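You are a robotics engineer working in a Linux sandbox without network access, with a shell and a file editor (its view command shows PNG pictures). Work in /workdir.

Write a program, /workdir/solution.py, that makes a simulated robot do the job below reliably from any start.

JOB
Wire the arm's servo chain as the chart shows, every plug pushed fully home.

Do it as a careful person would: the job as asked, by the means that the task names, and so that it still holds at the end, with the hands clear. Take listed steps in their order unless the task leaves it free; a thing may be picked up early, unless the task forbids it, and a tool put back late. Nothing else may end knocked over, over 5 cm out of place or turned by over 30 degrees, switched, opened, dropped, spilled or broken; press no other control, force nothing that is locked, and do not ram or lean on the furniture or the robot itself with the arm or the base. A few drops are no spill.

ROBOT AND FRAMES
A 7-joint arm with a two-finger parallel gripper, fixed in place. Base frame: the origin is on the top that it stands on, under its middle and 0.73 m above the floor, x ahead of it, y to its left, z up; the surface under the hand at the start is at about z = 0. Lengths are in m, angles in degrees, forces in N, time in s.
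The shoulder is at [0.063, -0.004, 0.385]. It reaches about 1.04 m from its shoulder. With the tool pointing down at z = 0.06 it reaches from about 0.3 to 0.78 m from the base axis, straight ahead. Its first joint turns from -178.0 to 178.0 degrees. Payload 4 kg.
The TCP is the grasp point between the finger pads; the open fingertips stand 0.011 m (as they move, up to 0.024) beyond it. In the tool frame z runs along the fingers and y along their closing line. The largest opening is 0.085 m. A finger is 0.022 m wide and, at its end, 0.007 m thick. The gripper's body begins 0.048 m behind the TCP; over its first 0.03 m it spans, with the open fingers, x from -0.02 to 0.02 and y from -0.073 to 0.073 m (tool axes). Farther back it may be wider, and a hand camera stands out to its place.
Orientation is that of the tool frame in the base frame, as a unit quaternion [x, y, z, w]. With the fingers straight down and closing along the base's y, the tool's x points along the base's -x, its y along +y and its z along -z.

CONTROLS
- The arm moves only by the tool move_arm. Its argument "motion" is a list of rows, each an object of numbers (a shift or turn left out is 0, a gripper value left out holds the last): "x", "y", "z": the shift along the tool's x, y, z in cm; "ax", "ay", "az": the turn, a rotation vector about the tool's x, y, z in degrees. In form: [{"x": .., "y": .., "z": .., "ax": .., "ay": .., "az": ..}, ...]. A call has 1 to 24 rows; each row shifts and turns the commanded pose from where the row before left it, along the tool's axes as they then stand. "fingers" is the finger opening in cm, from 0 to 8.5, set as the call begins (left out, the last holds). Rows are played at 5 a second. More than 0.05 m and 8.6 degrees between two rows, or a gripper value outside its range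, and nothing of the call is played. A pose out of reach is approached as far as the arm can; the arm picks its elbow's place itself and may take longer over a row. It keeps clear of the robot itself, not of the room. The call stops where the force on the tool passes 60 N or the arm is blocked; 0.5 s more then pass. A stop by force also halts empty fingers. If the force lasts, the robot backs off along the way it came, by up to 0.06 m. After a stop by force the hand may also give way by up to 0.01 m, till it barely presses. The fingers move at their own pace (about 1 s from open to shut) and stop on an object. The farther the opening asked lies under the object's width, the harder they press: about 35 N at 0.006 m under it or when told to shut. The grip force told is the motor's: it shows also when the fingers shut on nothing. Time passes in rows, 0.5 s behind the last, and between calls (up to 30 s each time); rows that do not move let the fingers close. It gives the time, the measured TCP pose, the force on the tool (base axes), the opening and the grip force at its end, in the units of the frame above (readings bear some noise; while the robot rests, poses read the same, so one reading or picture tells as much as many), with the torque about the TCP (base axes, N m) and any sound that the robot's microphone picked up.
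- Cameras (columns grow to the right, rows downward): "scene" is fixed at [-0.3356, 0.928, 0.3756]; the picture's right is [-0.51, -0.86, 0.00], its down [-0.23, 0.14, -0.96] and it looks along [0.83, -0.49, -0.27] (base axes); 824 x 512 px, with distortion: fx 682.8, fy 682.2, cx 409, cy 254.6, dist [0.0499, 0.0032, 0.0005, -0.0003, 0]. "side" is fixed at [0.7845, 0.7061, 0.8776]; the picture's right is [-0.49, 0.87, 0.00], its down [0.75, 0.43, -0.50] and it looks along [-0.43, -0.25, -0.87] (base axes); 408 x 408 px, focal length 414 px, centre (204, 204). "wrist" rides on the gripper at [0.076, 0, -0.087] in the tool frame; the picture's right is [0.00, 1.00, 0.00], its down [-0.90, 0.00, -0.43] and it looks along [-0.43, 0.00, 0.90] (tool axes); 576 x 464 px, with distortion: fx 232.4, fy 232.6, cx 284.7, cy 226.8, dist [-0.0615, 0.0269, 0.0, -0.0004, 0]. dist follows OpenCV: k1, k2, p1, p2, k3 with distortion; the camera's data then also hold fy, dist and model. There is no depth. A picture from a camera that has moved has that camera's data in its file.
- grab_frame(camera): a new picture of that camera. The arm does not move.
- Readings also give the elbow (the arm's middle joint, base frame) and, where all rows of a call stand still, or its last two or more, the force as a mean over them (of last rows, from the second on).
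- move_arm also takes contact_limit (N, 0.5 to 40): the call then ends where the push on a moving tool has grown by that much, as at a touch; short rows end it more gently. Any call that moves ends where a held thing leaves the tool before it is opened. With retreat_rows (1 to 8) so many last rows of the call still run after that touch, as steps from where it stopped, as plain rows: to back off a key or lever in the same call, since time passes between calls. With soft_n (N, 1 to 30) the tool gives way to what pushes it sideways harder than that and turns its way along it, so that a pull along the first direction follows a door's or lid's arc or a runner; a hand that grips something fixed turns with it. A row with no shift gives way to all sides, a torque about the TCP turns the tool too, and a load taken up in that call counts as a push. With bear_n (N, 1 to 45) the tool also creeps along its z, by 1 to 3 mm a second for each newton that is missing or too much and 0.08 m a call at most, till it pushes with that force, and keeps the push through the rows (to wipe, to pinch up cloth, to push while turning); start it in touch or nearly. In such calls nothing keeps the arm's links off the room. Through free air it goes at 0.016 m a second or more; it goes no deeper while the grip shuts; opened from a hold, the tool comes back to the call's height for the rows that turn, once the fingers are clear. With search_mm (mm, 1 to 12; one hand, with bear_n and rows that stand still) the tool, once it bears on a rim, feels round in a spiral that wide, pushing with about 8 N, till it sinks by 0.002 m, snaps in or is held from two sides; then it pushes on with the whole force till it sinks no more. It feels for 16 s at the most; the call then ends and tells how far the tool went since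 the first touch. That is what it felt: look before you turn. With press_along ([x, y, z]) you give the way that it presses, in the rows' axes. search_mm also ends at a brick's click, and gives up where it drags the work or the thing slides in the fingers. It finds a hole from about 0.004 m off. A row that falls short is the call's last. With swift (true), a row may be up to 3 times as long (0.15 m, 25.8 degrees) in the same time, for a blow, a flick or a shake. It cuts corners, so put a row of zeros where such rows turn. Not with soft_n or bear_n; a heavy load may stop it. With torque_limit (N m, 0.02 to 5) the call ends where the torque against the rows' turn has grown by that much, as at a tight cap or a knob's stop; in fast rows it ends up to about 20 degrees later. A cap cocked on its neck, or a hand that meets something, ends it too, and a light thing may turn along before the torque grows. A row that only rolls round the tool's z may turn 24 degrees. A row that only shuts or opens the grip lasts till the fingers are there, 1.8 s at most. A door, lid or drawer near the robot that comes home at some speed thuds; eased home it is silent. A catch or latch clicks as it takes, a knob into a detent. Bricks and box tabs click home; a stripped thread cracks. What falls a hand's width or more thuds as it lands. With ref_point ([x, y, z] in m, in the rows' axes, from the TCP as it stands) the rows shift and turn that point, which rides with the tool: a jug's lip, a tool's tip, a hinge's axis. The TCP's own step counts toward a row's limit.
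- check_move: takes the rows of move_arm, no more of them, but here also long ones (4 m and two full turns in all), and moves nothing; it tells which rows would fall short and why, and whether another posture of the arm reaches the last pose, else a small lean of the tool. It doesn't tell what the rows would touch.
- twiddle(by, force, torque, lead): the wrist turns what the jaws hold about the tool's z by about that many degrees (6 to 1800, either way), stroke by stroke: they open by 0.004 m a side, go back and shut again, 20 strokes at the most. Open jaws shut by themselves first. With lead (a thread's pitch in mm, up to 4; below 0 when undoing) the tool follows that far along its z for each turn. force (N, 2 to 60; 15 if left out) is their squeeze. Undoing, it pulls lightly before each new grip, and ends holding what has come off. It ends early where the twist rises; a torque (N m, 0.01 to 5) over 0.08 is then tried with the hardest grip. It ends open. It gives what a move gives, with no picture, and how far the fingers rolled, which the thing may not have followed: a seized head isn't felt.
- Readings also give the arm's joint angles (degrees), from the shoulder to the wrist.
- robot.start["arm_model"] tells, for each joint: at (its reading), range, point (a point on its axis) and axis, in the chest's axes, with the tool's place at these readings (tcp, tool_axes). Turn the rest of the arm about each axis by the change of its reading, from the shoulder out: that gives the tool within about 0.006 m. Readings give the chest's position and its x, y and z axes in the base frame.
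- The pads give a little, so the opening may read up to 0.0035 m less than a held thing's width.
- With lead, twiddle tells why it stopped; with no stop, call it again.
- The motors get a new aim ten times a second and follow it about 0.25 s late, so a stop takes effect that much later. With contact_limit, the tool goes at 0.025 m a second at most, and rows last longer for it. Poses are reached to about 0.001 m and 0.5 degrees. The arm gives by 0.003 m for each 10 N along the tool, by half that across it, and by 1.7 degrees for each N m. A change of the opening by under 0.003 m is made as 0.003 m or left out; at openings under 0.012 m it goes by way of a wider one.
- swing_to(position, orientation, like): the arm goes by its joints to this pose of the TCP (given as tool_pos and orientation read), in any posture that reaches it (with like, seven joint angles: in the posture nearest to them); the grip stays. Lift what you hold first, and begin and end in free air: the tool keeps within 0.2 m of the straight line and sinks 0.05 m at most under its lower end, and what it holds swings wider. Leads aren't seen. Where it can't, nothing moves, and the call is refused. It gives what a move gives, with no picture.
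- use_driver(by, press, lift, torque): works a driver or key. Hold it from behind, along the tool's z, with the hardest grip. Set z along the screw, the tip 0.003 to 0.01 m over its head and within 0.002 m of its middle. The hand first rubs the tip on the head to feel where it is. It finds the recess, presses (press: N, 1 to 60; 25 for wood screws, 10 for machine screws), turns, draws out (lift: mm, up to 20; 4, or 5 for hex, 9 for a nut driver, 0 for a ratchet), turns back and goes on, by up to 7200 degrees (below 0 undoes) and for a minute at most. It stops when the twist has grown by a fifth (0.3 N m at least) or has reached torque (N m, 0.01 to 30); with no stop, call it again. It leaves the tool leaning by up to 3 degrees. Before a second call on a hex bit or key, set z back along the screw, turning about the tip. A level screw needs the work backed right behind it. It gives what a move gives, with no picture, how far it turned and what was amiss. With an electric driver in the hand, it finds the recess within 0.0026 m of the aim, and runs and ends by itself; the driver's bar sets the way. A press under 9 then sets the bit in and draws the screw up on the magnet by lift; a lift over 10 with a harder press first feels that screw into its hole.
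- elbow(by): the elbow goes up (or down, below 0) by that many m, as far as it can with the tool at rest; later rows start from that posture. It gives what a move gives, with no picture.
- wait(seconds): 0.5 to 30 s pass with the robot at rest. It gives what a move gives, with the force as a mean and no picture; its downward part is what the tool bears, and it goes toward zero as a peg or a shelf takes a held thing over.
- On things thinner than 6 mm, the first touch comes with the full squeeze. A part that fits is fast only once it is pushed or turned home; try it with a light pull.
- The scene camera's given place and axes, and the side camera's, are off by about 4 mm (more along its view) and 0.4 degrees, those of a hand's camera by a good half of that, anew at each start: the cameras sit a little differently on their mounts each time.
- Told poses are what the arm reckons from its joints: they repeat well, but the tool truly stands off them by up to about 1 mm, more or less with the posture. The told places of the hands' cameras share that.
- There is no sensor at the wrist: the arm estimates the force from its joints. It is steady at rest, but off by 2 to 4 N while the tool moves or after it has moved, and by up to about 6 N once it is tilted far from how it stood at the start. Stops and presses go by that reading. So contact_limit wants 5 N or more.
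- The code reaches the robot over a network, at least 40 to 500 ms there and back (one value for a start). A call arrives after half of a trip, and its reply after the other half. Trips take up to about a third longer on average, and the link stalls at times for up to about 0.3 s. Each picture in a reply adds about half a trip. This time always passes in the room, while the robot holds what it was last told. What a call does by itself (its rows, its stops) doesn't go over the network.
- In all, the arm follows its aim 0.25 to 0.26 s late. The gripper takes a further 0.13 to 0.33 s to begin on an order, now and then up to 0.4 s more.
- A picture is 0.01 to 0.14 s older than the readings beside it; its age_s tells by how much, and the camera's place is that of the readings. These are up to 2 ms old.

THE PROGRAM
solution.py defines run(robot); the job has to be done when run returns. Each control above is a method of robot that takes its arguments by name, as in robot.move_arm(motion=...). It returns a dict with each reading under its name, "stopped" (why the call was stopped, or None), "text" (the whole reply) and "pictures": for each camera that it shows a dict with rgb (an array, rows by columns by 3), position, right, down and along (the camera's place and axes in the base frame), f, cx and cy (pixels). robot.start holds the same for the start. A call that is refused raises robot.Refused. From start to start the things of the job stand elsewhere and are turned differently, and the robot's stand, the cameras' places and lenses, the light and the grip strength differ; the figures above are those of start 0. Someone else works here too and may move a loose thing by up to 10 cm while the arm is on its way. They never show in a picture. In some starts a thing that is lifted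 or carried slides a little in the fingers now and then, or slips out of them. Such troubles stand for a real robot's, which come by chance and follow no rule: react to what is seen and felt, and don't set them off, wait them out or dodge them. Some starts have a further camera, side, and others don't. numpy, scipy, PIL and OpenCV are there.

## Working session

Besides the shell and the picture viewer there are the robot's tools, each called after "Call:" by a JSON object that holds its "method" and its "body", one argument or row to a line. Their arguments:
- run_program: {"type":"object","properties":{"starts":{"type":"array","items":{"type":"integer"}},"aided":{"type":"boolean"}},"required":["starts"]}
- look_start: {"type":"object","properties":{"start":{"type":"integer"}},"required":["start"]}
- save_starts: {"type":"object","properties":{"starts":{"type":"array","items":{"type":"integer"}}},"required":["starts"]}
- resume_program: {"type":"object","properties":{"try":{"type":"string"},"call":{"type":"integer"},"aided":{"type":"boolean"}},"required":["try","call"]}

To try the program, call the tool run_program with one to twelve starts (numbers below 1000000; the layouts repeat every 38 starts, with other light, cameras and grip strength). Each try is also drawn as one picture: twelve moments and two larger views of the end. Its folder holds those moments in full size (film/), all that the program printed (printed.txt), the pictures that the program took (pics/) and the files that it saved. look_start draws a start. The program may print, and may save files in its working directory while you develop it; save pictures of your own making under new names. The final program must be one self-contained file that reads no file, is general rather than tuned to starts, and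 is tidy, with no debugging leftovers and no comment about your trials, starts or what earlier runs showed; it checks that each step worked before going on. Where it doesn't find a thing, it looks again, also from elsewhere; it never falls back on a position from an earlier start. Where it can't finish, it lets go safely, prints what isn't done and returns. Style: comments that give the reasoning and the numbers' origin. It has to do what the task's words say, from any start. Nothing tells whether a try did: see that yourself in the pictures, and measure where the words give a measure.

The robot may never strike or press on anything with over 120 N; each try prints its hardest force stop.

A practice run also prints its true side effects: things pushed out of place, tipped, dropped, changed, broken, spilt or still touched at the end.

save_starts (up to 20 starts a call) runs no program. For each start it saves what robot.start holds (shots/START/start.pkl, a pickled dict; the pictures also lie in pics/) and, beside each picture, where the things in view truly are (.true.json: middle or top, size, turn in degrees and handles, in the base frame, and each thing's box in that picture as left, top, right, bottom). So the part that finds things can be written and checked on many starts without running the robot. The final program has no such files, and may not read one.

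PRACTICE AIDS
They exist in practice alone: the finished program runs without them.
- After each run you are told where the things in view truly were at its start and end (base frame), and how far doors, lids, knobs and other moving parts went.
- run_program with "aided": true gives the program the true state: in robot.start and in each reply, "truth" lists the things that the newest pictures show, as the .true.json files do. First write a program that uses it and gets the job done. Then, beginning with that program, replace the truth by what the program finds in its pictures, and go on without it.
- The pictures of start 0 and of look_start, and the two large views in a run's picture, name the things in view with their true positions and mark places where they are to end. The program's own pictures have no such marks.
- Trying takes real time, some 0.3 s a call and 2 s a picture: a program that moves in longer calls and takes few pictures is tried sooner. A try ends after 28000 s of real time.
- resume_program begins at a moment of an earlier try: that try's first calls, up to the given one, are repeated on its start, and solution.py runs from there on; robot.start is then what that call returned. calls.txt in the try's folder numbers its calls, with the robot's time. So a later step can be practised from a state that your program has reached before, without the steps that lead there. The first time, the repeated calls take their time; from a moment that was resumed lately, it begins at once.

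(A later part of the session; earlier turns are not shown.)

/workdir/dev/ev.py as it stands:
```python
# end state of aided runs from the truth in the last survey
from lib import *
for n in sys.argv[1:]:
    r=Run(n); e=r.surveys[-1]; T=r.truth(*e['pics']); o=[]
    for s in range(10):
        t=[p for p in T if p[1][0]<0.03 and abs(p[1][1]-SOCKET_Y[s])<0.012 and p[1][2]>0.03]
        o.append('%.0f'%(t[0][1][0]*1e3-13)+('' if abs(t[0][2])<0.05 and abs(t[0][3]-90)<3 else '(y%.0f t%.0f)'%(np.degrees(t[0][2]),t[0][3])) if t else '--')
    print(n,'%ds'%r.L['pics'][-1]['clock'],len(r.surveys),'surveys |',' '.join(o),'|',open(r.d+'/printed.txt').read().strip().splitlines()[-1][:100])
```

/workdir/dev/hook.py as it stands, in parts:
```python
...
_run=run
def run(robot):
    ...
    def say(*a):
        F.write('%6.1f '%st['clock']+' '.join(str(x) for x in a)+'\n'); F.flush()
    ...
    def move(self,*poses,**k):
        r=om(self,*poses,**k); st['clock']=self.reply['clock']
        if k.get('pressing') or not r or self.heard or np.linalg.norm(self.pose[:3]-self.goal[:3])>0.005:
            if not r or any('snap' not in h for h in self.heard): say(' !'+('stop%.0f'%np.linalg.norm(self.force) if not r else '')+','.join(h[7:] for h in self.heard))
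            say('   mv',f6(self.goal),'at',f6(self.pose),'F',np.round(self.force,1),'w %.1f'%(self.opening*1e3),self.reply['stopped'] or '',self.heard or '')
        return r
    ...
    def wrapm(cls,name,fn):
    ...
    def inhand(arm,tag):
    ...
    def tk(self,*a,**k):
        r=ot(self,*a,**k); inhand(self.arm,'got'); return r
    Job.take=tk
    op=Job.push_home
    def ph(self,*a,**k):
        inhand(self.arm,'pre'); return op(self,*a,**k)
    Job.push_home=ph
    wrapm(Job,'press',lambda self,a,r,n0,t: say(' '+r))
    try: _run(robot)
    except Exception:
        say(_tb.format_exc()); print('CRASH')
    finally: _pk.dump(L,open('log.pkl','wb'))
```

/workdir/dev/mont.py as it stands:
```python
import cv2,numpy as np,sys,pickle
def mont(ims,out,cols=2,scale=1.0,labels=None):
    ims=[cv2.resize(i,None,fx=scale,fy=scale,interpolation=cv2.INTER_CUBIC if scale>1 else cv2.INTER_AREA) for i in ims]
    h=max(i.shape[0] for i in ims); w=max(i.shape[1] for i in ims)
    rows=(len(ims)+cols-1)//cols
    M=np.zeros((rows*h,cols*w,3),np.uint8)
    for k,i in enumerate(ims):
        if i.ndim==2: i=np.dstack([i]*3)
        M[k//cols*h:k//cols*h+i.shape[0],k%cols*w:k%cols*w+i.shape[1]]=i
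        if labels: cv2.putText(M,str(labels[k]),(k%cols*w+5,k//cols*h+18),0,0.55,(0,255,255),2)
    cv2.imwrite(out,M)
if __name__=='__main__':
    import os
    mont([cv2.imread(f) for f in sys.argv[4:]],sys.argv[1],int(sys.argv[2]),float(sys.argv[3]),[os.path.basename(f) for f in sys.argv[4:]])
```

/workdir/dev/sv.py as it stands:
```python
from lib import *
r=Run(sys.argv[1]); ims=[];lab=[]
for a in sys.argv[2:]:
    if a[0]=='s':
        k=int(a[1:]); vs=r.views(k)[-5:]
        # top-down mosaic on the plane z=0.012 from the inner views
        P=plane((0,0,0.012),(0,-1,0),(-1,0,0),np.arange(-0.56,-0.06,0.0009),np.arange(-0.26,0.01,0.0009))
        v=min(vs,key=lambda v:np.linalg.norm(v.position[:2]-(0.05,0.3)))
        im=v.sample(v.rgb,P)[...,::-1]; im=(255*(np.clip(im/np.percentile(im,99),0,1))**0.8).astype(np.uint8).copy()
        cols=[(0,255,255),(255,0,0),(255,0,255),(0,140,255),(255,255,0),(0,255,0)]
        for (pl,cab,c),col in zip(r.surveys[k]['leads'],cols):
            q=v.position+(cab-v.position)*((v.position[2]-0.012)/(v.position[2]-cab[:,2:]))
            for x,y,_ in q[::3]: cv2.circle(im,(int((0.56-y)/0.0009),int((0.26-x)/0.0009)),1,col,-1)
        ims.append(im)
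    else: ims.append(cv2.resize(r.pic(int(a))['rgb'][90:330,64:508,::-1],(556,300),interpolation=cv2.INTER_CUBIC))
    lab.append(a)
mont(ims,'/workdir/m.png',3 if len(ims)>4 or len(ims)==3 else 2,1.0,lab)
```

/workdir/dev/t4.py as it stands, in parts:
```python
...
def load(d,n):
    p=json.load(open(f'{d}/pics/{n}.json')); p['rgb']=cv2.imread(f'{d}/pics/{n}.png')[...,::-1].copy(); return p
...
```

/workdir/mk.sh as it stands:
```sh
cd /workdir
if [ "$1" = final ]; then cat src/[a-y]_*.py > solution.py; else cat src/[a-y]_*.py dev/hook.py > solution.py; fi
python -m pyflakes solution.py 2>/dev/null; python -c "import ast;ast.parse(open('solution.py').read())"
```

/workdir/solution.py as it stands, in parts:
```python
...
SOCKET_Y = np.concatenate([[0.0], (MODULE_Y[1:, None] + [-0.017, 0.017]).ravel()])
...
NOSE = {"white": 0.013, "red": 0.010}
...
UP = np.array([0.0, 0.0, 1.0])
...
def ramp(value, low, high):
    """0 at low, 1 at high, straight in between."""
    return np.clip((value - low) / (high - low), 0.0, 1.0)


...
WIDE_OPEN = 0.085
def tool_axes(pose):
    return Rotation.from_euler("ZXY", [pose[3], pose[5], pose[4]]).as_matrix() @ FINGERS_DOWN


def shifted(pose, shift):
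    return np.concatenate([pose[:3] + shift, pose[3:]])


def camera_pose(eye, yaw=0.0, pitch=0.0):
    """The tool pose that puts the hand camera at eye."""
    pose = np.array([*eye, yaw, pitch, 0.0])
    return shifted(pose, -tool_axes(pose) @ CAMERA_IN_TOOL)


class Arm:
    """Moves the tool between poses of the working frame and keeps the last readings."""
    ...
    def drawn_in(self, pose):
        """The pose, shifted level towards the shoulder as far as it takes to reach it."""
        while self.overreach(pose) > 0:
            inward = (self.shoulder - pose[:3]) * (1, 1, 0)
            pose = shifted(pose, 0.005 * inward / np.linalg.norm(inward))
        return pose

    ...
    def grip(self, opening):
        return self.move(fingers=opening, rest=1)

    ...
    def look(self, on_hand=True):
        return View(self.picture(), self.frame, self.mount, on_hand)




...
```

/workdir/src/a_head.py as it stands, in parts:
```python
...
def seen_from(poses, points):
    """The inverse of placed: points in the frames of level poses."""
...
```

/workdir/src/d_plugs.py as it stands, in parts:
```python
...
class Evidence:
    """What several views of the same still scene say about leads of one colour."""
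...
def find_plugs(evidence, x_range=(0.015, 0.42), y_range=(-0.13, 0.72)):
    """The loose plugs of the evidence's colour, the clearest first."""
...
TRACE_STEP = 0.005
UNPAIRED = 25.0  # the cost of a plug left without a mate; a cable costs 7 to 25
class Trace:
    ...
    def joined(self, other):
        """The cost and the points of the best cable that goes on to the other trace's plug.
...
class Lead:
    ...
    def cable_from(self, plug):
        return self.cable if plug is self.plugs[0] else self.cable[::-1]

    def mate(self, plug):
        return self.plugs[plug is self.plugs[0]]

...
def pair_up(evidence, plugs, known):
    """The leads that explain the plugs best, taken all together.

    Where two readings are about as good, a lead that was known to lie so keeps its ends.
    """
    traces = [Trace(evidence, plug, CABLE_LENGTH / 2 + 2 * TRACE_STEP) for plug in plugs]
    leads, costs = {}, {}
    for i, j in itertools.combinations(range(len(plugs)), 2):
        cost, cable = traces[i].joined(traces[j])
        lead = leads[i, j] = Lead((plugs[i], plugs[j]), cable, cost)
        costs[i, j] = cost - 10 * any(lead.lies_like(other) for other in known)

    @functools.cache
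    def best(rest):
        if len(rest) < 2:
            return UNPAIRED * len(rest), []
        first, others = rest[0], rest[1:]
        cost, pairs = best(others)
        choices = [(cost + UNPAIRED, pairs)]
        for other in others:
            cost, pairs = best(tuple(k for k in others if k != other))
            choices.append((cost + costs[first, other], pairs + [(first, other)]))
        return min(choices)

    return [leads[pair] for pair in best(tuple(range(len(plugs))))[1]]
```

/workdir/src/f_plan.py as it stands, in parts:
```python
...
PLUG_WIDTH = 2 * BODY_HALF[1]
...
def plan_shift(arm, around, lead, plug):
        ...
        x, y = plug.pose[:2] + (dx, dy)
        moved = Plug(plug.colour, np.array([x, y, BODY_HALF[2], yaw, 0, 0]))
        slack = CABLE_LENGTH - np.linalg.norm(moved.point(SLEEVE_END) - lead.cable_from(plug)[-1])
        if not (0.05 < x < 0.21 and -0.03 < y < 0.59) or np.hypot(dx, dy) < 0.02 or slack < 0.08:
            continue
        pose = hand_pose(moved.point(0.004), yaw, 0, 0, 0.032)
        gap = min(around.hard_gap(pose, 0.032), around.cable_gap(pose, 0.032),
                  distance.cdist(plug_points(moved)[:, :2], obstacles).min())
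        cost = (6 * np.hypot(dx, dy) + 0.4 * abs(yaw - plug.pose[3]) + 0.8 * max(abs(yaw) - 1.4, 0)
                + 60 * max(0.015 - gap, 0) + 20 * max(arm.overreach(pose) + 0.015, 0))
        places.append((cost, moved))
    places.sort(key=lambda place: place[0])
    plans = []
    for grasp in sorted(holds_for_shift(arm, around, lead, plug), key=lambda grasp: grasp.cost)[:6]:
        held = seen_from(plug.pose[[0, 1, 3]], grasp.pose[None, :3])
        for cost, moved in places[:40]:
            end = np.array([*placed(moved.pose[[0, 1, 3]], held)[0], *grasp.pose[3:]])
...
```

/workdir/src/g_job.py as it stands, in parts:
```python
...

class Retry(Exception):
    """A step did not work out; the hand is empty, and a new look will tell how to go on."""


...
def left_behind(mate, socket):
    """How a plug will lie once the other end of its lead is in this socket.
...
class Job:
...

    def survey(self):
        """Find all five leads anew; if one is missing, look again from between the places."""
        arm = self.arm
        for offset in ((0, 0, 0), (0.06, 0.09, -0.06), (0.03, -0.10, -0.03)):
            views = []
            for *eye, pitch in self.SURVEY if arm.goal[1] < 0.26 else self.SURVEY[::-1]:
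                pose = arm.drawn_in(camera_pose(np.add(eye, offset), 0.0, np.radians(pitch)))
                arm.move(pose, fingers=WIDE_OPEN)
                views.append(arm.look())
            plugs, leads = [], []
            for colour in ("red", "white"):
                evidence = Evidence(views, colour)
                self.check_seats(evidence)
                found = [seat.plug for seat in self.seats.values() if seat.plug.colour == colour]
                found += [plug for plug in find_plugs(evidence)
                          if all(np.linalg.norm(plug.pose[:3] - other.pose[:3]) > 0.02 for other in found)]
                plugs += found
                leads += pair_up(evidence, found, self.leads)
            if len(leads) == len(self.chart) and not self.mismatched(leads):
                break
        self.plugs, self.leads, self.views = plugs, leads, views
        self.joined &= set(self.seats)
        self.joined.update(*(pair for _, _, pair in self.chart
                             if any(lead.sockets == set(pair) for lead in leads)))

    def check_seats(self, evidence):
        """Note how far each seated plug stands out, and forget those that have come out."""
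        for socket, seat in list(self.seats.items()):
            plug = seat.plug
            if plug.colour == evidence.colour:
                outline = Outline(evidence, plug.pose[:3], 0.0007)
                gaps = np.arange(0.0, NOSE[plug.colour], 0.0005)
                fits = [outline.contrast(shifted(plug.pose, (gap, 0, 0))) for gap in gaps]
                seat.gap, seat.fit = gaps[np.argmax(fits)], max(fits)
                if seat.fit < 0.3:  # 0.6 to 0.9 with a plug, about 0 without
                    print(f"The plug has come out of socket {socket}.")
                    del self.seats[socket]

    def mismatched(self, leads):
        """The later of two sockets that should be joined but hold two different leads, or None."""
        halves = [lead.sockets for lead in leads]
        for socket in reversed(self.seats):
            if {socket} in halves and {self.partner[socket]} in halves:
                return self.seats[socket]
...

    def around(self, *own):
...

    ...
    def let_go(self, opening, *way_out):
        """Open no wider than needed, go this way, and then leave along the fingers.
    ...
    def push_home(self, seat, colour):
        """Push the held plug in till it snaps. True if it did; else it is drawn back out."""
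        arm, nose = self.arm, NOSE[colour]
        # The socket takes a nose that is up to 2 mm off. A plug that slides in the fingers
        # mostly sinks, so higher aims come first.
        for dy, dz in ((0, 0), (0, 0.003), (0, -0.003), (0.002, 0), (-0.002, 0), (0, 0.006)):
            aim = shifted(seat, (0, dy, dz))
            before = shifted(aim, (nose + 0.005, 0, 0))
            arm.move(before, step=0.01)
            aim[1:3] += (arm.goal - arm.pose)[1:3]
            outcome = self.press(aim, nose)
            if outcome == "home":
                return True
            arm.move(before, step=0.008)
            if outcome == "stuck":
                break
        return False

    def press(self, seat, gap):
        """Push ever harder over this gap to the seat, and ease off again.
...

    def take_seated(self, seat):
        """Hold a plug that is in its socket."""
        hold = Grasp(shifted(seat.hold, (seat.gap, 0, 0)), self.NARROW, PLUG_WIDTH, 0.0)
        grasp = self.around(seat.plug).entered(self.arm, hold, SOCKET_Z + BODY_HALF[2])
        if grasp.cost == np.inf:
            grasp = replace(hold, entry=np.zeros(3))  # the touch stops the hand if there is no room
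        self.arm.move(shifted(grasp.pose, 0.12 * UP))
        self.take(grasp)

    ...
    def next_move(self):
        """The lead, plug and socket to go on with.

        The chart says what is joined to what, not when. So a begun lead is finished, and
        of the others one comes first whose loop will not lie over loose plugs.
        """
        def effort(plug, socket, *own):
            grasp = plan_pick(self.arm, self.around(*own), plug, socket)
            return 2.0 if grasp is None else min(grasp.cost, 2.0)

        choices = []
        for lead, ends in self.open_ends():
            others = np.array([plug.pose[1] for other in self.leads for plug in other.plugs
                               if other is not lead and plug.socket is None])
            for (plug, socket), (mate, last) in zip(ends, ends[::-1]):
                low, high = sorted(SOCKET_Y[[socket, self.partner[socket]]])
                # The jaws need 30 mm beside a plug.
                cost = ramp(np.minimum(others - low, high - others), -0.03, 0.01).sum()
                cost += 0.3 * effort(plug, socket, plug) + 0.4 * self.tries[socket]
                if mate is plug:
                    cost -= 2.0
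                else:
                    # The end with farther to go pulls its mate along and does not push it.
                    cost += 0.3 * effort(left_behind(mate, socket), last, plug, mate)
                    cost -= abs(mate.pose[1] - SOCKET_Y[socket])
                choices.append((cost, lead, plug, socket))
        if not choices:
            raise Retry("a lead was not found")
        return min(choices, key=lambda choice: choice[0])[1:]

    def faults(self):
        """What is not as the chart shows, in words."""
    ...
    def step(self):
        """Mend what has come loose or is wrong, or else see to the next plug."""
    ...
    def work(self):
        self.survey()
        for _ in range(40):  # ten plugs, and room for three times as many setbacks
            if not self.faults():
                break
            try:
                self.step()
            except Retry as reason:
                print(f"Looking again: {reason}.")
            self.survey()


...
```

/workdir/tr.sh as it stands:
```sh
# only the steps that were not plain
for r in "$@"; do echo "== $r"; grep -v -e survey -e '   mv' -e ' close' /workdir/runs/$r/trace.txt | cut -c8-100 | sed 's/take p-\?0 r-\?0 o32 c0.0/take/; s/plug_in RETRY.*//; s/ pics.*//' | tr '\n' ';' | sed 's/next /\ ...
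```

```bash
cd /workdir; sh tr.sh 015_start1 015_start3 015_start5; sh tr.sh 015_start2 | head -20; cd dev; python ev.py 015_start{1,2,3,5}; grep -e next ../runs/015_start2/trace.txt | cut -c1-60 | head -12 | tr '\n' ';'; grep survey ../runs/015_start2/trace.txt | cut -c1-110 | sed -n '3,12p'; python sv.py 015_start2 s2 s3 s4 s5 s7 s8 s9 s12 s20
```

```text
== 015_start1

== 015_start3

5<-(159 247 8|-25);
7<-(55 411 8|-45); take p6 r0 o32 c0.4 w16.0 e4,-7,12; got#101 [-9 -0 21]; pre#102 [-9 -1 21]; home;
== 015_start5

4<-(91 393 8|6); take w16.0; got#49 [-4 1 21]; pre#50 [-5 0 21 y-0 t95]; home;
5<-(127 163 8|-66); take w16.0; got#67 [-5 1 20]; pre#68 [-5 0 21 y0 t93]; home;
2<-(46 176 10|27); take p0 r0 o13 c0.9 w3.2 e-8,-14,10; got#76 [-39 1 21]; shifted to (77.1 177.0 190.1|27 0 0);
8<-(196 458 8|-33); take p-6 r0 o32 c0.9 w16.0; got#93 [-9 -0 19]; pre#94 [-8 0 20]; home;
9<-(211 525 8|-98); take p12 r0 o32 c1.0 w16.0; got#102 [-10 -1 22]; pre#103 [-9 1 21]; home;
== 015_start2

4<-(38 404 12|-54); take p0 r0 o13 c0.6 w3.1; got#76 [-47 -1 32 y-3 t76]; shifted to (65.6 367.7 190.1|-50 0 0);
4<-(48 404 12|-50); take p0 r0 o20 c0.6 w2.9; got#84 [-47 0 34 y-0 t74]; shifted to (77.1 369.6 189.8|-50 0 0);
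4<-(71 426 12|-65); take w16.1; got#92 [6 -0 21 y0 t75]; shifted to (67.6 433.0 190.1|-65 -0 -0);
4<-(85 447 12|-71); take w16.1; got#100 [-6 -0 19 y0 t80]; pre#101 [-5 -1 20 y-1 t80]; stuck;; re1; take p0 r0 o26 c0.0 w16.1; got#112 [-11 0 21]; stuck; AGAIN3 g5.0; re1; take p0 r0 o26 c0.0 w16.1; got#123 [-12 0 20]; stuck; AGAIN3 g5.0; re2L3;next_move RETRY a lead was not found; re2L3;next_move R
4<-(102 420 8|-44); take p0 r0 o32 c0.3 w15.1 e0,16,12; got#209 [-5 0 20 y-141 t90]; pre#210 [-6 0 20 y80 t92]; blocked; blocked; blocked; blocked; blocked; blocked;; re2L3;next_move RETRY a lead was not found; re2L3;next_move RETRY a lead was not found; re2L3;next_move RETRY a lead was not found; r
8<-(47 692 40|-158);shift RETRY no way to get at the plug;; re2L3;next_move RETRY a lead was not found; re2L3;next_move RETRY a lead was not found; re1; take p0 r0 o26 c0.0 w16.1; got#326 [-12 0 20]; stuck; AGAIN3 g5.0; re2L4;
9<-(14 747 8|-61);shift RETRY no way to get at the plug;; re2L3;next_move RETRY a lead was not found; re2L3;next_move RETRY a lead was not found; re2L3;next_move RETRY a lead was not found; re2L3;next_move RETRY a lead was not found; re2L3;next_move RETRY a lead was not found; re2L3;next_move RETRY 
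015_start1 660s 11 surveys | -0 -0 0 0 0 0 0 0 -0 -0 | The chain is wired, all plugs home.
015_start2 3739s 41 surveys | 0 -0 0 -1 -- 0 0 1 -- -- | Not done: 2 OUT to 3 IN is not plugged in; 3 OUT to 4 IN is not plugged in.
015_start3 691s 12 surveys | -1 -1 -2 -1 -2 -2 -2 -2 -1 -2 | The chain is wired, all plugs home.
015_start5 707s 12 surveys | 1 1 0 1 2 2 2 1 2 1 | The chain is wired, all plugs home.
  41.8 next 1<-(131 21 8|-31); 112.1 next 0<-(81 -24 8|39); 182.9 next 3<-(100 273 8|17); 254.8 next 6<-(58 329 8|-23); 321.3 next 5<-(168 173 8|-24); 393.7 next 2<-(123 129 8|65); 461.4 next 7<-(84 422 8|-43); 529.5 next 4<-(38 404 12|-54); 596.1 next 4<-(48 404 12|-50); 664.6 next 4<-(71 426 12|-65); 729.3 next 4<-(85 447 12|-71);1108.5 next_move RETRY a lead was not found pics 139 139; 182.9 survey 2 pics 24 29 cpu 18 costs [9, 8, 11, 8, 8] [[0, 1]] gaps 1:0.5/0.93 0:0.0/0.92
 254.8 survey 3 pics 33 38 cpu 19 costs [10, 11, 8, 7, 6] [[0, 1], [3]] gaps 1:0.5/0.94 0:0.0/0.92 3:0.0/0.92
 321.3 survey 4 pics 42 47 cpu 16 costs [9, 11, 8, 7, 8] [[0, 1], [3, 6]] gaps 1:0.5/0.93 0:0.0/0.92 3:0.0/0.9
 393.7 survey 5 pics 51 56 cpu 14 costs [9, 11, 6, 7, 8] [[0, 1], [5], [3, 6]] gaps 1:0.5/0.94 0:0.0/0.92 3:0.
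 461.4 survey 6 pics 60 65 cpu 17 costs [9, 12, 7, 8, 8] [[0, 1], [2, 5], [3, 6]] gaps 1:0.5/0.93 0:0.0/0.92 3
 529.5 survey 7 pics 69 74 cpu 16 costs [9, 12, 8, 8, 7] [[0, 1], [7], [2, 5], [3, 6]] gaps 1:0.5/0.94 0:0.5/0
 596.1 survey 8 pics 77 82 cpu 16 costs [9, 12, 8, 7, 7] [[0, 1], [7], [2, 5], [3, 6]] gaps 1:0.5/0.93 0:0.0/0
 664.6 survey 9 pics 85 90 cpu 17 costs [9, 11, 9, 8, 7] [[0, 1], [7], [2, 5], [3, 6]] gaps 1:0.5/0.93 0:0.0/0
 729.3 survey 10 pics 93 98 cpu 18 costs [9, 12, 9, 7, 7] [[0, 1], [7], [2, 5], [3, 6]] gaps 1:0.5/0.93 0:0.0/
 856.7 survey 11 pics 102 112 cpu 42 costs [12, 10, 15, 8, 8] [[0, 1], [7], [2, 5], [3, 6]] gaps 1:0.0/0.95 0:
```

View /workdir/m.png

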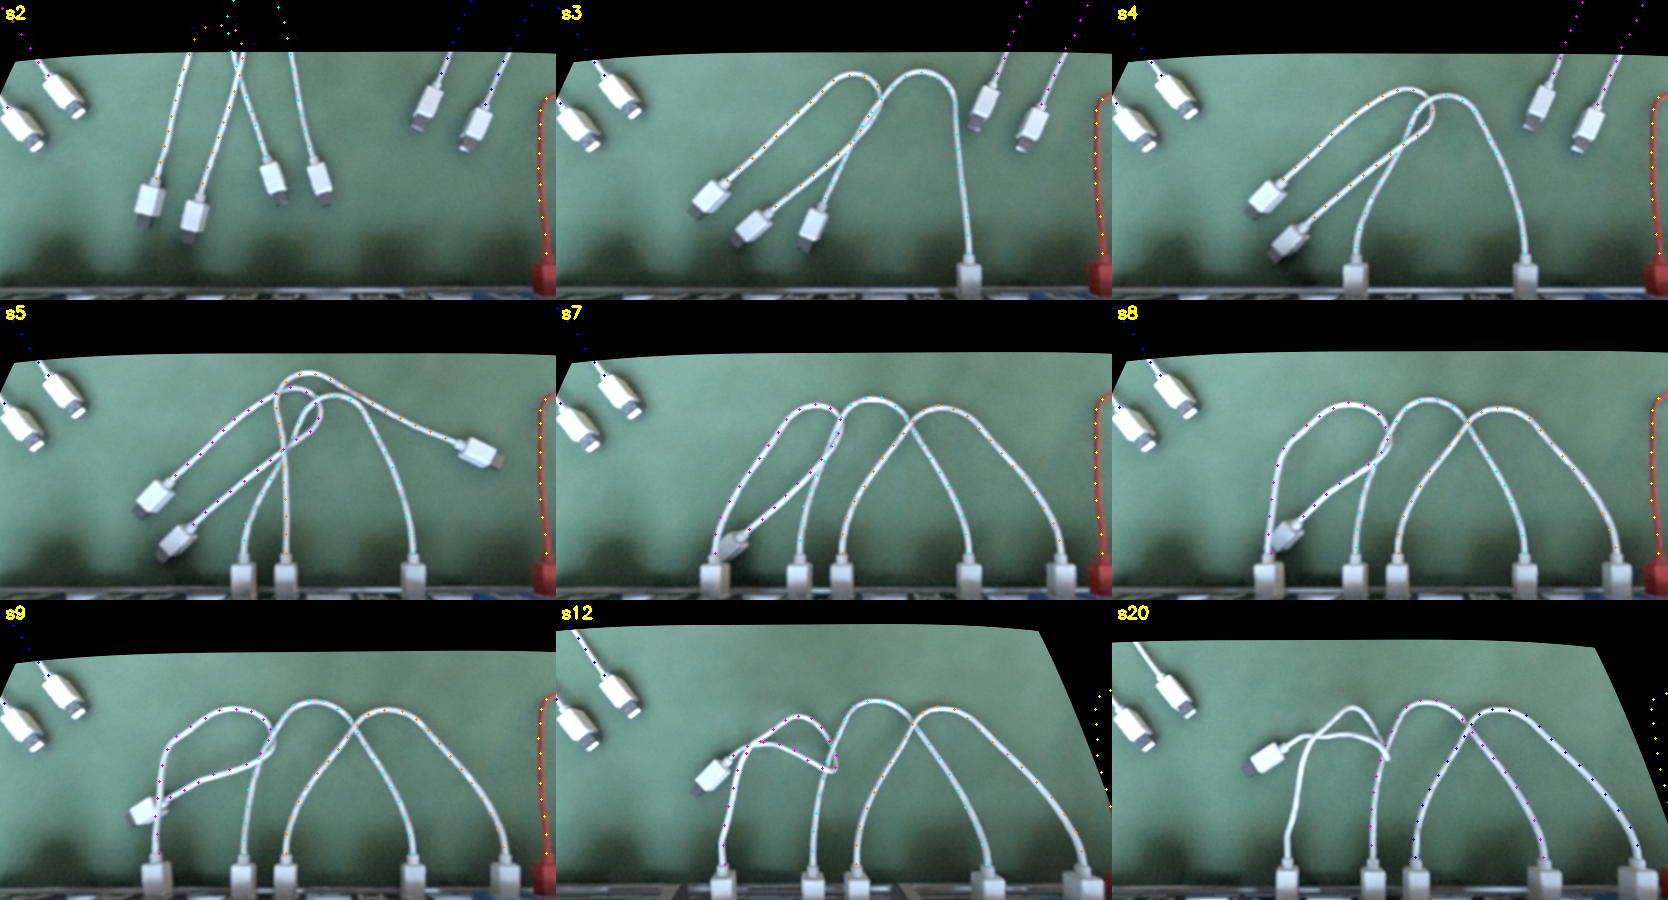

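```bash
cd /workdir/dev; cat > t21.py <<'E'
from lib import *
R=pickle.load(open('rails.pkl','rb'))
ims=[];lab=[]
for s in range(37):
    fr=R[s]; fr=np.array(fr if np.ndim(fr)==1 else fr[0])
    L={}
    for f in glob.glob(f'/workdir/shots/{s}/pics/*.true.json'):
        t=json.load(open(f))
        for th in (t if isinstance(t,list) else t['things']):
            if 'lead' in th['name']: L[tuple(th['centre'])]=th
    L=sorted(L.values(),key=lambda th:seen_from(fr,np.array([th['centre']]))[0][1])
    Q=[cv2.convexHull((seen_from(fr,np.array(th['corners']))[:,:2]*1e3).astype(np.float32)) for th in L]
    ov=[(i,j,cv2.intersectConvexConvex(Q[i],Q[j])[0]) for i,j in itertools.combinations(range(len(Q)),2)]
    print(s,' '.join('%s%.0f'%(th['name'][0],th['centre'][2]*1e3) for th in L),'|',' '.join('%d-%d:%.0f'%o for o in ov if o[2]>0),'| xmax %.0f'%max(q[...,0].max() for q in Q))
E
python t21.py
```

```text
0 p3 b3 b3 b4 b3 | 3-4:3 | xmax 320
1 p3 b4 b4 b3 b3 | 1-2:911 | xmax 337
2 p3 b3 b4 b4 b3 |  | xmax 321
3 p3 b3 b3 b3 b3 |  | xmax 315
4 p3 b3 b3 b3 b3 |  | xmax 347
5 p5 b4 b3 b3 b3 | 0-1:1521 | xmax 362
6 p3 b3 b3 b3 b3 |  | xmax 309
7 p3 b3 b3 b3 b3 |  | xmax 335
8 p3 b3 b3 b4 b3 | 3-4:447 | xmax 302
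9 p3 b3 b3 b3 b3 |  | xmax 311
10 p3 b3 b3 b3 b3 |  | xmax 301
11 p3 b3 b3 b3 b3 |  | xmax 338
12 p4 b3 b3 b3 b2 | 0-1:1407 | xmax 365
13 p3 b3 b3 b3 b3 |  | xmax 316
14 b7 p3 b3 b3 b3 | 0-1:1682 | xmax 366
15 p3 b6 b3 b3 b3 | 0-1:1816 | xmax 311
16 p3 b4 b3 b3 b3 |  | xmax 284
17 p3 b3 b3 b4 b3 | 3-4:35 | xmax 335
18 p3 b3 b3 b3 b3 |  | xmax 293
19 p3 b3 b3 b3 b3 |  | xmax 322
20 p3 b3 b4 b5 b3 |  | xmax 299
21 p4 b4 b3 b3 b3 | 0-1:42 | xmax 256
22 p3 b3 b3 b9 b3 | 3-4:999 | xmax 307
23 p3 b3 b3 b3 b3 |  | xmax 319
24 p4 b5 b3 b3 b3 |  | xmax 319
25 p3 b3 b3 b3 b3 |  | xmax 326
26 p3 b3 b3 b3 b3 |  | xmax 292
27 p3 b3 b3 b3 b3 |  | xmax 316
28 p3 b3 b3 b3 b3 |  | xmax 314
29 p3 b3 b3 b3 b3 | 0-1:1963 | xmax 344
30 p3 b5 b3 b3 b3 |  | xmax 303
31 p2 b3 b4 b3 b3 |  | xmax 338
32 p3 b3 b3 b3 b3 |  | xmax 340
33 p3 b3 b3 b3 b2 |  | xmax 374
34 p3 b3 b3 b4 b4 |  | xmax 293
35 p3 b3 b3 b4 b18 | 3-4:123 | xmax 309
36 p3 b3 b4 b3 b3 | 2-3:851 | xmax 286
```

```bash
cd /workdir; awk '$1>729 && $1<800' runs/015_start2/trace.txt | cut -c1-130; awk '$1>182 && $1<240' runs/015_start2/trace.txt | cut -c1-130; sed -n 1,40p dev/t11.py; ls -la --time-style=full-iso runs/015_start*/film.png runs/015_start*/solution.py | cut -c30-
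```

```text
 729.3 survey 10 pics 93 98 cpu 18 costs [9, 12, 9, 7, 7] [[0, 1], [7], [2, 5], [3, 6]] gaps 1:0.5/0.93 0:0.0/0.92 3:0.0/0.92 6:0.
 729.3 next 4<-(85 447 12|-71)
 752.9  close (84.8 447.9 7.5|-70 0 0) pics 98
 762.7  take p0 r0 o32 c0.0 w16.1
 762.7  got#100 [-6 -0 19 y0 t80]
 776.8  pre#101 [-5 -1 20 y-1 t80]
 780.5    mv (21.0 229.8 63.8|0 0 0) at (25.7 229.8 65.3|0 -1 -0) F [ 5.6 -0.9 -0.3] w 16.1  
 782.0    mv (12.3 229.8 63.8|0 2 0) at (24.5 229.4 65.4|-0 -0 0) F [18.3 -2.8 -4.9] w 16.1  
 783.2    mv (9.1 229.8 63.8|0 2 0) at (24.1 229.4 65.3|-0 -0 0) F [21.4 -1.7 -6.9] w 16.1  
 784.5    mv (5.3 229.8 63.8|0 2 0) at (22.8 229.5 64.9|-0 -0 0) F [24.  -0.6 -9.1] w 16.1  
 785.8    mv (1.1 229.8 63.8|0 3 0) at (22.0 229.5 65.4|-1 -0 0) F [27.4 -0.1 -9.2] w 16.1  
 786.9    mv (-2.7 229.8 63.8|0 3 0) at (21.5 229.5 65.8|-1 -0 0) F [27.7 -1.5 -7.8] w 16.1  
 788.9    mv (21.5 229.8 63.8|0 0 0) at (21.6 229.8 65.7|-0 0 -0) F [ 1.6 -1.1  2.3] w 16.1  
 788.9  stuck
 182.9 survey 2 pics 24 29 cpu 18 costs [9, 8, 11, 8, 8] [[0, 1]] gaps 1:0.5/0.93 0:0.0/0.92
 182.9 next 3<-(100 273 8|17)
 206.9  close (99.5 273.0 7.5|17 0 0) pics 29
 217.5  take p0 r0 o32 c0.0 w16.1
 217.5  got#31 [-6 -1 20 y-0 t90]
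 225.4  pre#32 [-7 -0 21 y0 t90]
 229.0    mv (21.0 196.0 62.9|-0 -0 0) at (25.4 195.8 62.7|-0 -1 0) F [ 6.3 -1.8 -4.5] w 16.1  
 230.6    mv (12.9 196.0 62.9|-0 2 0) at (21.5 195.7 62.3|0 0 0) F [13.7 -1.7 -7.1] w 16.1  
 232.0    mv (6.5 196.0 62.9|0 2 0) at (16.8 195.4 62.2|-0 0 0) F [15.  -1.9 -8.2] w 16.1  ['heard: snap']
 233.5    mv (16.8 196.0 62.9|0 -0 0) at (16.8 195.5 62.3|0 -0 0) F [ 1.3 -0.8 -2.8] w 16.1  
 233.5  home
from lib import *
class A:
    def reaches(s,p): return True
    def overreach(s,p): return -1
def leads_of(r,k):
    return [Lead(tuple(Plug(c,p,f,s) for c,p,s,f in pl),cab,c) for pl,cab,c in r.surveys[k]['leads']]
if __name__=='__main__':
  for name,ks in (('012_start0',(4,5)),('012_start1',(3,4,6,7,8)),('012_start4',(3,5,7))):
    r=Run(name)
    for k in ks:
        leads=leads_of(r,k)
        for l in leads:
            for p in l.plugs:
                if p.socket is None and p.pose[1]<0.33:
                    t=time.time(); ar=Surroundings(leads,l,p); g=plan_pick(A(),ar,p,3)
                    print(name,k,np.round(p.pose[:3]*1e3),round(np.degrees(p.pose[3])),None if g is None else ('c%.2f o%.0f'%(g.cost,g.opening*1e3),np.round(np.degrees(g.pose[4:]-p.pose[4:])),np.round(turn_z(-g.pose[3])@g.entry*1e3)),'%.1fs'%(time.time()-t))
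120 1970-01-01 00:00:00.000000000 +0000 runs/015_start1/film.png
343 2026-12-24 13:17:16.541225618 +0000 runs/015_start1/solution.py
562 1970-01-01 00:00:00.000000000 +0000 runs/015_start2/film.png
343 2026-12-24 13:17:16.405229673 +0000 runs/015_start2/solution.py
914 1970-01-01 00:00:00.000000000 +0000 runs/015_start3/film.png
343 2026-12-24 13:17:14.840490955 +0000 runs/015_start3/solution.py
898 1970-01-01 00:00:00.000000000 +0000 runs/015_start5/film.png
343 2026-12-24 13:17:15.510009863 +0000 runs/015_start5/solution.py
```

```bash
cd /workdir; python - <<'E'
p='src/g_job.py'; s=open(p).read()
a=s.index('    def survey(self):'); b=s.index('    def check_seats')
s=s[:a]+'''    def survey(self):
        """Find all five leads anew; if one is missing, look again from between the places."""
        arm, findings = self.arm, []
        for offset in ((0, 0, 0), (0.05, 0.07, -0.03), (0.02, -0.08, -0.02)):
            views = []
            for *eye, pitch in self.SURVEY if arm.goal[1] < 0.26 else self.SURVEY[::-1]:
                pose = arm.drawn_in(camera_pose(np.add(eye, offset), 0.0, np.radians(pitch)))
                arm.move(pose, fingers=WIDE_OPEN)
                views.append(arm.look())
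            plugs, leads = [], []
            for colour in NOSE:
                evidence = Evidence(views, colour)
                if not findings:
                    self.check_seats(evidence)
                found = [seat.plug for seat in self.seats.values() if seat.plug.colour == colour]
                found += [plug for plug in find_plugs(evidence)
                          if all(np.linalg.norm(plug.pose[:3] - other.pose[:3]) > 0.02 for other in found)]
                plugs += found
                paired = sorted(pair_up(evidence, found, self.leads), key=lambda lead: (not lead.sockets, lead.cost))
                leads += paired[:sum(kind == colour for _, kind, _ in self.chart)]
            doubt = len(self.chart) - len(leads) + (self.mismatched(leads) is not None)
            findings.append((2 * UNPAIRED * doubt + sum(lead.cost for lead in leads), plugs, leads, views))
            if not doubt:
                break
        _, self.plugs, self.leads, self.views = min(findings, key=lambda finding: finding[0])
        self.joined &= set(self.seats)
        self.joined.update(*(pair for _, _, pair in self.chart
                             if any(lead.sockets == set(pair) for lead in self.leads)))

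'''+s[b:]
s=s.replace('''                    # The end with farther to go pulls its mate along and does not push it.
                    cost += 0.3 * effort(left_behind(mate, socket), last, plug, mate)
                    cost -= abs(mate.pose[1] - SOCKET_Y[socket])
''','''                    # The mate stays where it is, and must not end under the first plug.
                    apart = abs(mate.pose[1] - SOCKET_Y[socket])
                    cost += 0.3 * effort(left_behind(mate, socket), last, plug, mate)
                    cost += ramp(apart, 0.055, 0.025) - apart
''')
s=s.replace('''        for dy, dz in ((0, 0), (0, 0.003), (0, -0.003), (0.002, 0), (-0.002, 0), (0, 0.006)):''','''        for dy, dz in 0.003 * np.array([(0, 0), (0, 1), (0, -1), (0, 2), (0, -2), (0.7, 0), (-0.7, 0), (0, 3)]):''')
s=s.replace('''            outcome = self.press(aim, nose)
            if outcome == "home":
                return True
''','''            outcome = self.press(aim, nose)
            for _ in range(3):
                if outcome == "stuck":
                    outcome = self.press_afresh(seat, nose)
            if outcome == "home":
                return True
''')
s=s.replace('''    def take_seated(self''','''    def press_afresh(self, seat, nose):
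        """A plug that is askew in the fingers wedges. Let the socket square it, and press again."""
        arm = self.arm
        gap = max(arm.pose[0] - seat[0], 0.003)
        arm.grip(PLUG_WIDTH + 0.004)
        arm.move(shifted(seat, (gap, 0, 0)), step=0.005)
        arm.grip(0.0)
        if abs(arm.opening - PLUG_WIDTH) > 0.002:
            self.let_go(self.NARROW)
            raise Retry("the plug fell out of the socket")
        return self.press(seat, gap)

    def take_seated(self''')
s=s.replace('''        self.survey()
        for _ in range(40):  # ten plugs, and room for three times as many setbacks
            if not self.faults():
                break
            try:
                self.step()
            except Retry as reason:
                print(f"Looking again: {reason}.")
            self.survey()
''','''        most, setbacks = 0, 0
        self.survey()
        while self.faults() and setbacks < PATIENCE:
            try:
                self.step()
            except Retry as reason:
                print(f"Looking again: {reason}.")
            self.survey()
            setbacks = 0 if len(self.seats) > most else setbacks + 1
            most = max(most, len(self.seats))
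''').replace('''class Retry(Exception):''','''PATIENCE = 8  # steps in a row that bring no further plug home


class Retry(Exception):''')
open(p,'w').write(s)

p='src/d_plugs.py'; s=open(p).read()
s=s.replace('''    @functools.cache
    def best(rest):
        if len(rest) < 2:
            return UNPAIRED * len(rest), []
        first, others = rest[0], rest[1:]
        cost, pairs = best(others)
        choices = [(cost + UNPAIRED, pairs)]
''','''    @functools.cache
    def best(rest):
        if not rest:
            return 0.0, []
        first, others = rest[0], rest[1:]
        cost, pairs = best(others)
        # What is in a socket is a plug for certain, and has a mate somewhere.
        choices = [(cost + UNPAIRED * (1 if plugs[first].socket is None else 2), pairs)]
''')
open(p,'w').write(s)

p='src/f_plan.py'; s=open(p).read()
s=s.replace('''        cost = (6 * np.hypot(dx, dy) + 0.4''','''        # Dragged through under a cable and then carried back over it, the lead would be wound round it.
        behind = np.linspace(lead.cable_from(plug)[round(0.08 / TRACE_STEP), :2], (x, y), 30)
        wound = distance.cdist(behind, around.cables[:, :2]).min(initial=1.0) < TRACE_STEP
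        cost = (0.8 * wound + 6 * np.hypot(dx, dy) + 0.4''')
open(p,'w').write(s)

p='dev/hook.py'; s=open(p).read()
s=s.replace("r=ot(self,*a,**k); inhand(self.arm,'got'); return r","return ot(self,*a,**k)")
s=s.replace("    try: _run(robot)","""    wrapm(Job,'press_afresh',lambda self,a,r,n0,t: None)
    if globals().get('EXPERIMENT'): EXPERIMENT(locals())
    try: _run(robot)""")
open(p,'w').write(s)
E
cat > dev/x1.py <<'E'

def EXPERIMENT(env):
    errs=iter([(0,0),(0,0),(10,0),(-10,0),(18,0),(-18,0),(0,4),(12,-3),(-12,3),(25,0)]+[(0,0)]*50)
    op=Job.push_home; osp=seat_pose; say=env['say']
    opp=plan_pick; cur={}
    oi=Job.plug_in
    def pi(self,lead,seen,socket):
        cur['e']=next(errs); say(' ERR',cur['e']); return oi(self,lead,seen,socket)
    Job.plug_in=pi
    ot=Job.take
    def tk(self,g):
        p,dz=cur.get('e',(0,0)); cur['e']=(0,0)
        tip=g.pose[:3]+0.021*tool_axes(g.pose)[:,2]
        q=g.pose.copy(); q[4]+=np.radians(p); q[:3]=tip-0.021*tool_axes(q)[:,2]; q[2]+=dz*1e-3+0.004*abs(np.sin(np.radians(p)))
        ot(self,replace(g,pose=q))
        self.arm.move(shifted(q,0.015*UP),shifted(g.pose,0.015*UP))
        cur['fake']=g.pose
        Arm.pose=property(lambda a: cur.pop('fake') if 'fake' in cur else pose0(a))
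    pose0=Arm.pose.fget
    Job.take=tk
    oa=Job.press_afresh
    def pa(self,seat,nose):
        say(' afresh%.1f'%((self.arm.pose[0]-seat[0])*1e3)); env['inhand'](self.arm,'st'); return oa(self,seat,nose)
    Job.press_afresh=pa
E
sh mk.sh; cat dev/x1.py >> solution.py
```

```text
(no output)
```

Call:
{"method": "run_program", "body": {
  "starts": [13],
  "aided": true
}}

```text
start 13: the program ran to its end; ended at 641 s after 254 calls; force stops 0; side effects: none; picture: runs/016_start13/film.png
truly, at the start (base frame, m): power lead middle [0.6, 0.014, 0.003]; power plug middle [0.495, 0.026, 0.008], turned 71.0 degrees; power plug middle [0.511, 0.071, 0.008], turned 71.0 degrees; bus lead middle [0.593, 0.13, 0.003]; bus plug middle [0.487, 0.11, 0.008], turned 88.0 degrees; bus plug middle [0.489, 0.158, 0.008], turned 88.0 degrees; bus lead middle [0.599, 0.295, 0.003]; bus plug middle [0.492, 0.284, 0.008], turned 83.0 degrees; bus plug middle [0.498, 0.332, 0.008], turned 83.0 degrees; bus lead middle [0.645, 0.404, 0.003]; bus plug middle [0.541, 0.377, 0.008], turned 91.0 degrees; bus plug middle [0.54, 0.425, 0.008], turned 91.0 degrees; bus lead middle [0.663, 0.574, 0.003]; bus plug middle [0.57, 0.52, 0.008], turned 107.0 degrees; bus plug middle [0.556, 0.566, 0.008], turned 107.0 degrees; wiring chart middle [0.242, 0.164, 0.133], turned 86.0 degrees
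truly, at the end (base frame, m): power lead middle [0.598, 0.011, 0.003]; power plug middle [0.495, 0.027, 0.008], turned 68.0 degrees; power plug middle [0.511, 0.071, 0.008], turned 70.0 degrees; bus lead middle [0.592, 0.135, 0.003]; bus plug middle [0.487, 0.11, 0.008], turned 88.0 degrees; bus plug middle [0.487, 0.159, 0.008], turned 91.0 degrees; bus lead middle [0.524, 0.269, 0.022]; bus plug middle [0.425, 0.201, 0.042], turned 90.0 degrees; bus plug middle [0.425, 0.337, 0.042], turned 90.0 degrees; bus lead middle [0.65, 0.404, 0.003]; bus plug middle [0.553, 0.365, 0.008], turned 91.0 degrees; bus plug middle [0.539, 0.426, 0.008], turned 91.0 degrees; bus lead middle [0.663, 0.574, 0.003]; bus plug middle [0.57, 0.52, 0.008], turned 107.0 degrees; bus plug middle [0.556, 0.566, 0.008], turned 107.0 degrees; wiring chart middle [0.242, 0.164, 0.133], turned 86.0 degrees
Looking again: the cable was caught.
Looking again: the cable was caught.
Looking again: the cable was caught.
Looking again: the cable was caught.
Looking again: the cable was caught.
Looking again: the cable was caught.
Looking again: the cable was caught.
Not done: battery DC to controller DC is not plugged in; BUS to 1 IN is not plugged in; 2 OUT to 3 IN is not plugged in; 3 OUT to 4 IN is not plugged in.
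```

```bash
cd /workdir; sed -i 's/; got#\[0-9\]+ \\\[\[-0-9 \]\*\\\]; pre/; pre/' tr.sh; sed -i 's/-\?\[01\] (19|2\[012\])/-?[01] (19|2[012])/' tr.sh; cat tr.sh; sh tr.sh 016_start13
```

```text
# only the steps that were not plain
for r in "$@"; do echo "== $r"; grep -v -e survey -e '   mv' -e ' close' /workdir/runs/$r/trace.txt | cut -c8-100 | sed 's/take p-\?0 r-\?0 o32 c0.0/take/; s/plug_in RETRY.*//; s/ pics.*//' | tr '\n' ';' | sed 's/next /\n/g' | sed 's/ y-\?[012] t\(89\|9[01]\)\]/]/g' | grep -v -E '^[0-9]+<-[^;]*; take( p-?[0-9]+ r-?0 o[0-9]+ c0.[0-4])? w1[56].[0-9]; pre#[0-9]+ \[-?[0-9]+ -?-?[01] (19|2[012])\]; home;$' | cut -c1-300; done
== 016_start13

3<-(79 280 8|-7); ERR (0, 0); take w16.0; pre#13 [-7 1 22]; home;
6<-(81 326 8|-39); ERR (0, 0); take w16.0; pre#21 [-7 1 21]; home;
4<-(128 374 8|1); ERR (10, 0); take p10 r0 o32 c0.0 w16.0; !stop2; !stop2;;
5<-(76 153 8|-2); ERR (-10, 0); take p-10 r0 o32 c0.0 w16.0; !stop1;;
4<-(127 375 8|-1); ERR (18, 0); take p18 r0 o32 c0.0 w16.0; !stop2; !stop2;;
5<-(75 154 8|0); ERR (-18, 0); take p-18 r0 o32 c0.0 w16.0; !stop3;;
1<-(97 66 8|-19); ERR (0, 4); take w16.0; !stop1; !stop2;;
0<-(81 21 8|-20); ERR (12, -3); take p12 r0 o32 c0.0 w16.0; !stop2; !stop2;;
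4<-(127 376 8|-4); take w16.0; shifted to (132.5 373.9 190.4|-4 -0 0);
7<-(126 422 8|2); ERR (-12, 3); take p-12 r0 o32 c0.0 w16.0; !stop2; !stop2;;
```

```bash
cd /workdir; sed -i 's/-?-?\[01\]/-?[01]/' tr.sh; cat > dev/x1.py <<'E'

def EXPERIMENT(env):
    global plan_pick,seat_pose
    errs=iter([(10,0),(-10,0),(18,0),(-18,0),(0,4),(12,3),(-12,3),(25,0),(0,0),(0,0)]+[(0,0)]*50)
    osp=seat_pose; say=env['say']; opp=plan_pick; cur={'n':9}
    oi=Job.plug_in
    def pi(self,lead,seen,socket):
        cur['e']=next(errs) if seen.colour=='white' else (10,0); cur['n']=0; say(' ERR',cur['e'])
        try: return oi(self,lead,seen,socket)
        finally: cur['n']=9
    Job.plug_in=pi
    def pp(*a):
        g=opp(*a); cur['n']+=1
        if cur['n']!=2 or g is None: return g
        p,dz=cur['e']
        tip=g.pose[:3]+0.021*tool_axes(g.pose)[:,2]
        q=g.pose.copy(); q[4]+=np.radians(p); q[:3]=tip-0.021*tool_axes(q)[:,2]; q[2]+=dz*1e-3+0.004*abs(np.sin(np.radians(p)))
        cur['q']=q; cur['g']=g.pose
        return replace(g,pose=q)
    plan_pick=pp
    seat_pose=lambda arm,plug,hold,socket: osp(arm,plug,cur['g'] if hold is cur.get('q') else hold,socket)
    oa=Job.press_afresh
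    def pa(self,seat,nose):
        say(' afresh%.1f'%((self.arm.pose[0]-seat[0])*1e3)); env['inhand'](self.arm,'st'); return oa(self,seat,nose)
    Job.press_afresh=pa
E
sh mk.sh; cat dev/x1.py >> solution.py
```

```text
(no output)
```

Call:
{"method": "run_program", "body": {
  "starts": [13,11],
  "aided": true
}}

```text
start 13: the program ran to its end; ended at 1689 s after 741 calls; force stops 0; side effects: none; picture: runs/017_start13/film.png
truly, at the start (base frame, m): power lead middle [0.6, 0.014, 0.003]; power plug middle [0.495, 0.026, 0.008], turned 71.0 degrees; power plug middle [0.511, 0.071, 0.008], turned 71.0 degrees; bus lead middle [0.593, 0.13, 0.003]; bus plug middle [0.487, 0.11, 0.008], turned 88.0 degrees; bus plug middle [0.489, 0.158, 0.008], turned 88.0 degrees; bus lead middle [0.599, 0.295, 0.003]; bus plug middle [0.492, 0.284, 0.008], turned 83.0 degrees; bus plug middle [0.498, 0.332, 0.008], turned 83.0 degrees; bus lead middle [0.645, 0.404, 0.003]; bus plug middle [0.541, 0.377, 0.008], turned 91.0 degrees; bus plug middle [0.54, 0.425, 0.008], turned 91.0 degrees; bus lead middle [0.663, 0.574, 0.003]; bus plug middle [0.57, 0.52, 0.008], turned 107.0 degrees; bus plug middle [0.556, 0.566, 0.008], turned 107.0 degrees; wiring chart middle [0.242, 0.164, 0.133], turned 86.0 degrees
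truly, at the end (base frame, m): power lead middle [0.527, 0.048, 0.021]; power plug middle [0.427, 0.005, 0.042], turned 90.0 degrees; power plug middle [0.428, 0.093, 0.041], turned 90.0 degrees; bus lead middle [0.52, 0.215, 0.025]; bus plug middle [0.425, 0.127, 0.042], turned 90.0 degrees; bus plug middle [0.425, 0.303, 0.042], turned 90.0 degrees; bus lead middle [0.524, 0.268, 0.021]; bus plug middle [0.426, 0.201, 0.042], turned 90.0 degrees; bus plug middle [0.426, 0.337, 0.042], turned 89.0 degrees; bus lead middle [0.521, 0.319, 0.024]; bus plug middle [0.426, 0.235, 0.042], turned 90.0 degrees; bus plug middle [0.426, 0.405, 0.042], turned 89.0 degrees; bus lead middle [0.528, 0.472, 0.022]; bus plug middle [0.426, 0.439, 0.042], turned 90.0 degrees; bus plug middle [0.425, 0.507, 0.042], turned 90.0 degrees; control board middle [0.405, 0.71, 0.005], turned 93.0 degrees
Looking again: the plug fell out of the socket.
Looking again: the plug fell out of the socket.
Looking again: the plug fell out of the socket.
Looking again: the plug fell out of the socket.
Looking again: the plug fell out of the socket.
Looking again: the plug fell out of the socket.
The chain is wired, all plugs home.

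start 11: the program ran to its end; ended at 1448 s after 727 calls; force stops 0; side effects: none; picture: runs/017_start11/film.png
truly, at the start (base frame, m): power lead middle [0.691, 0.072, 0.003]; power plug middle [0.598, 0.021, 0.008], turned 106.0 degrees; power plug middle [0.585, 0.067, 0.008], turned 106.0 degrees; bus lead middle [0.589, 0.166, 0.003]; bus plug middle [0.487, 0.132, 0.008], turned 95.0 degrees; bus plug middle [0.482, 0.18, 0.008], turned 96.0 degrees; bus lead middle [0.642, 0.299, 0.003]; bus plug middle [0.536, 0.287, 0.008], turned 84.0 degrees; bus plug middle [0.541, 0.335, 0.008], turned 84.0 degrees; bus lead middle [0.645, 0.433, 0.003]; bus plug middle [0.551, 0.383, 0.008], turned 105.0 degrees; bus plug middle [0.538, 0.429, 0.008], turned 105.0 degrees; bus lead middle [0.637, 0.529, 0.003]; bus plug middle [0.532, 0.505, 0.008], turned 90.0 degrees; bus plug middle [0.532, 0.553, 0.008], turned 90.0 degrees; target cube middle [0.557, -0.19, 0.016], turned 87.0 degrees
truly, at the end (base frame, m): power lead middle [0.527, 0.048, 0.021]; power plug middle [0.427, 0.005, 0.042], turned 90.0 degrees; power plug middle [0.428, 0.093, 0.041], turned 90.0 degrees; bus lead middle [0.52, 0.214, 0.026]; bus plug middle [0.425, 0.127, 0.042], turned 90.0 degrees; bus plug middle [0.425, 0.303, 0.042], turned 90.0 degrees; bus lead middle [0.524, 0.269, 0.022]; bus plug middle [0.426, 0.201, 0.042], turned 89.0 degrees; bus plug middle [0.426, 0.337, 0.042], turned 90.0 degrees; bus lead middle [0.521, 0.32, 0.024]; bus plug middle [0.426, 0.235, 0.042], turned 90.0 degrees; bus plug middle [0.425, 0.405, 0.042], turned 90.0 degrees; bus lead middle [0.528, 0.473, 0.022]; bus plug middle [0.426, 0.439, 0.042], turned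 90.0 degrees; bus plug middle [0.426, 0.507, 0.042], turned 90.0 degrees; wiring chart middle [0.227, 0.296, 0.133], turned 86.0 degrees
Looking again: the plug fell out of the socket.
Looking again: the plug fell out of the socket.
Looking again: the plug fell out of the socket.
Looking again: the plug fell out of the socket.
Looking again: the plug fell out of the socket.
Looking again: the plug fell out of the socket.
The chain is wired, all plugs home.
```

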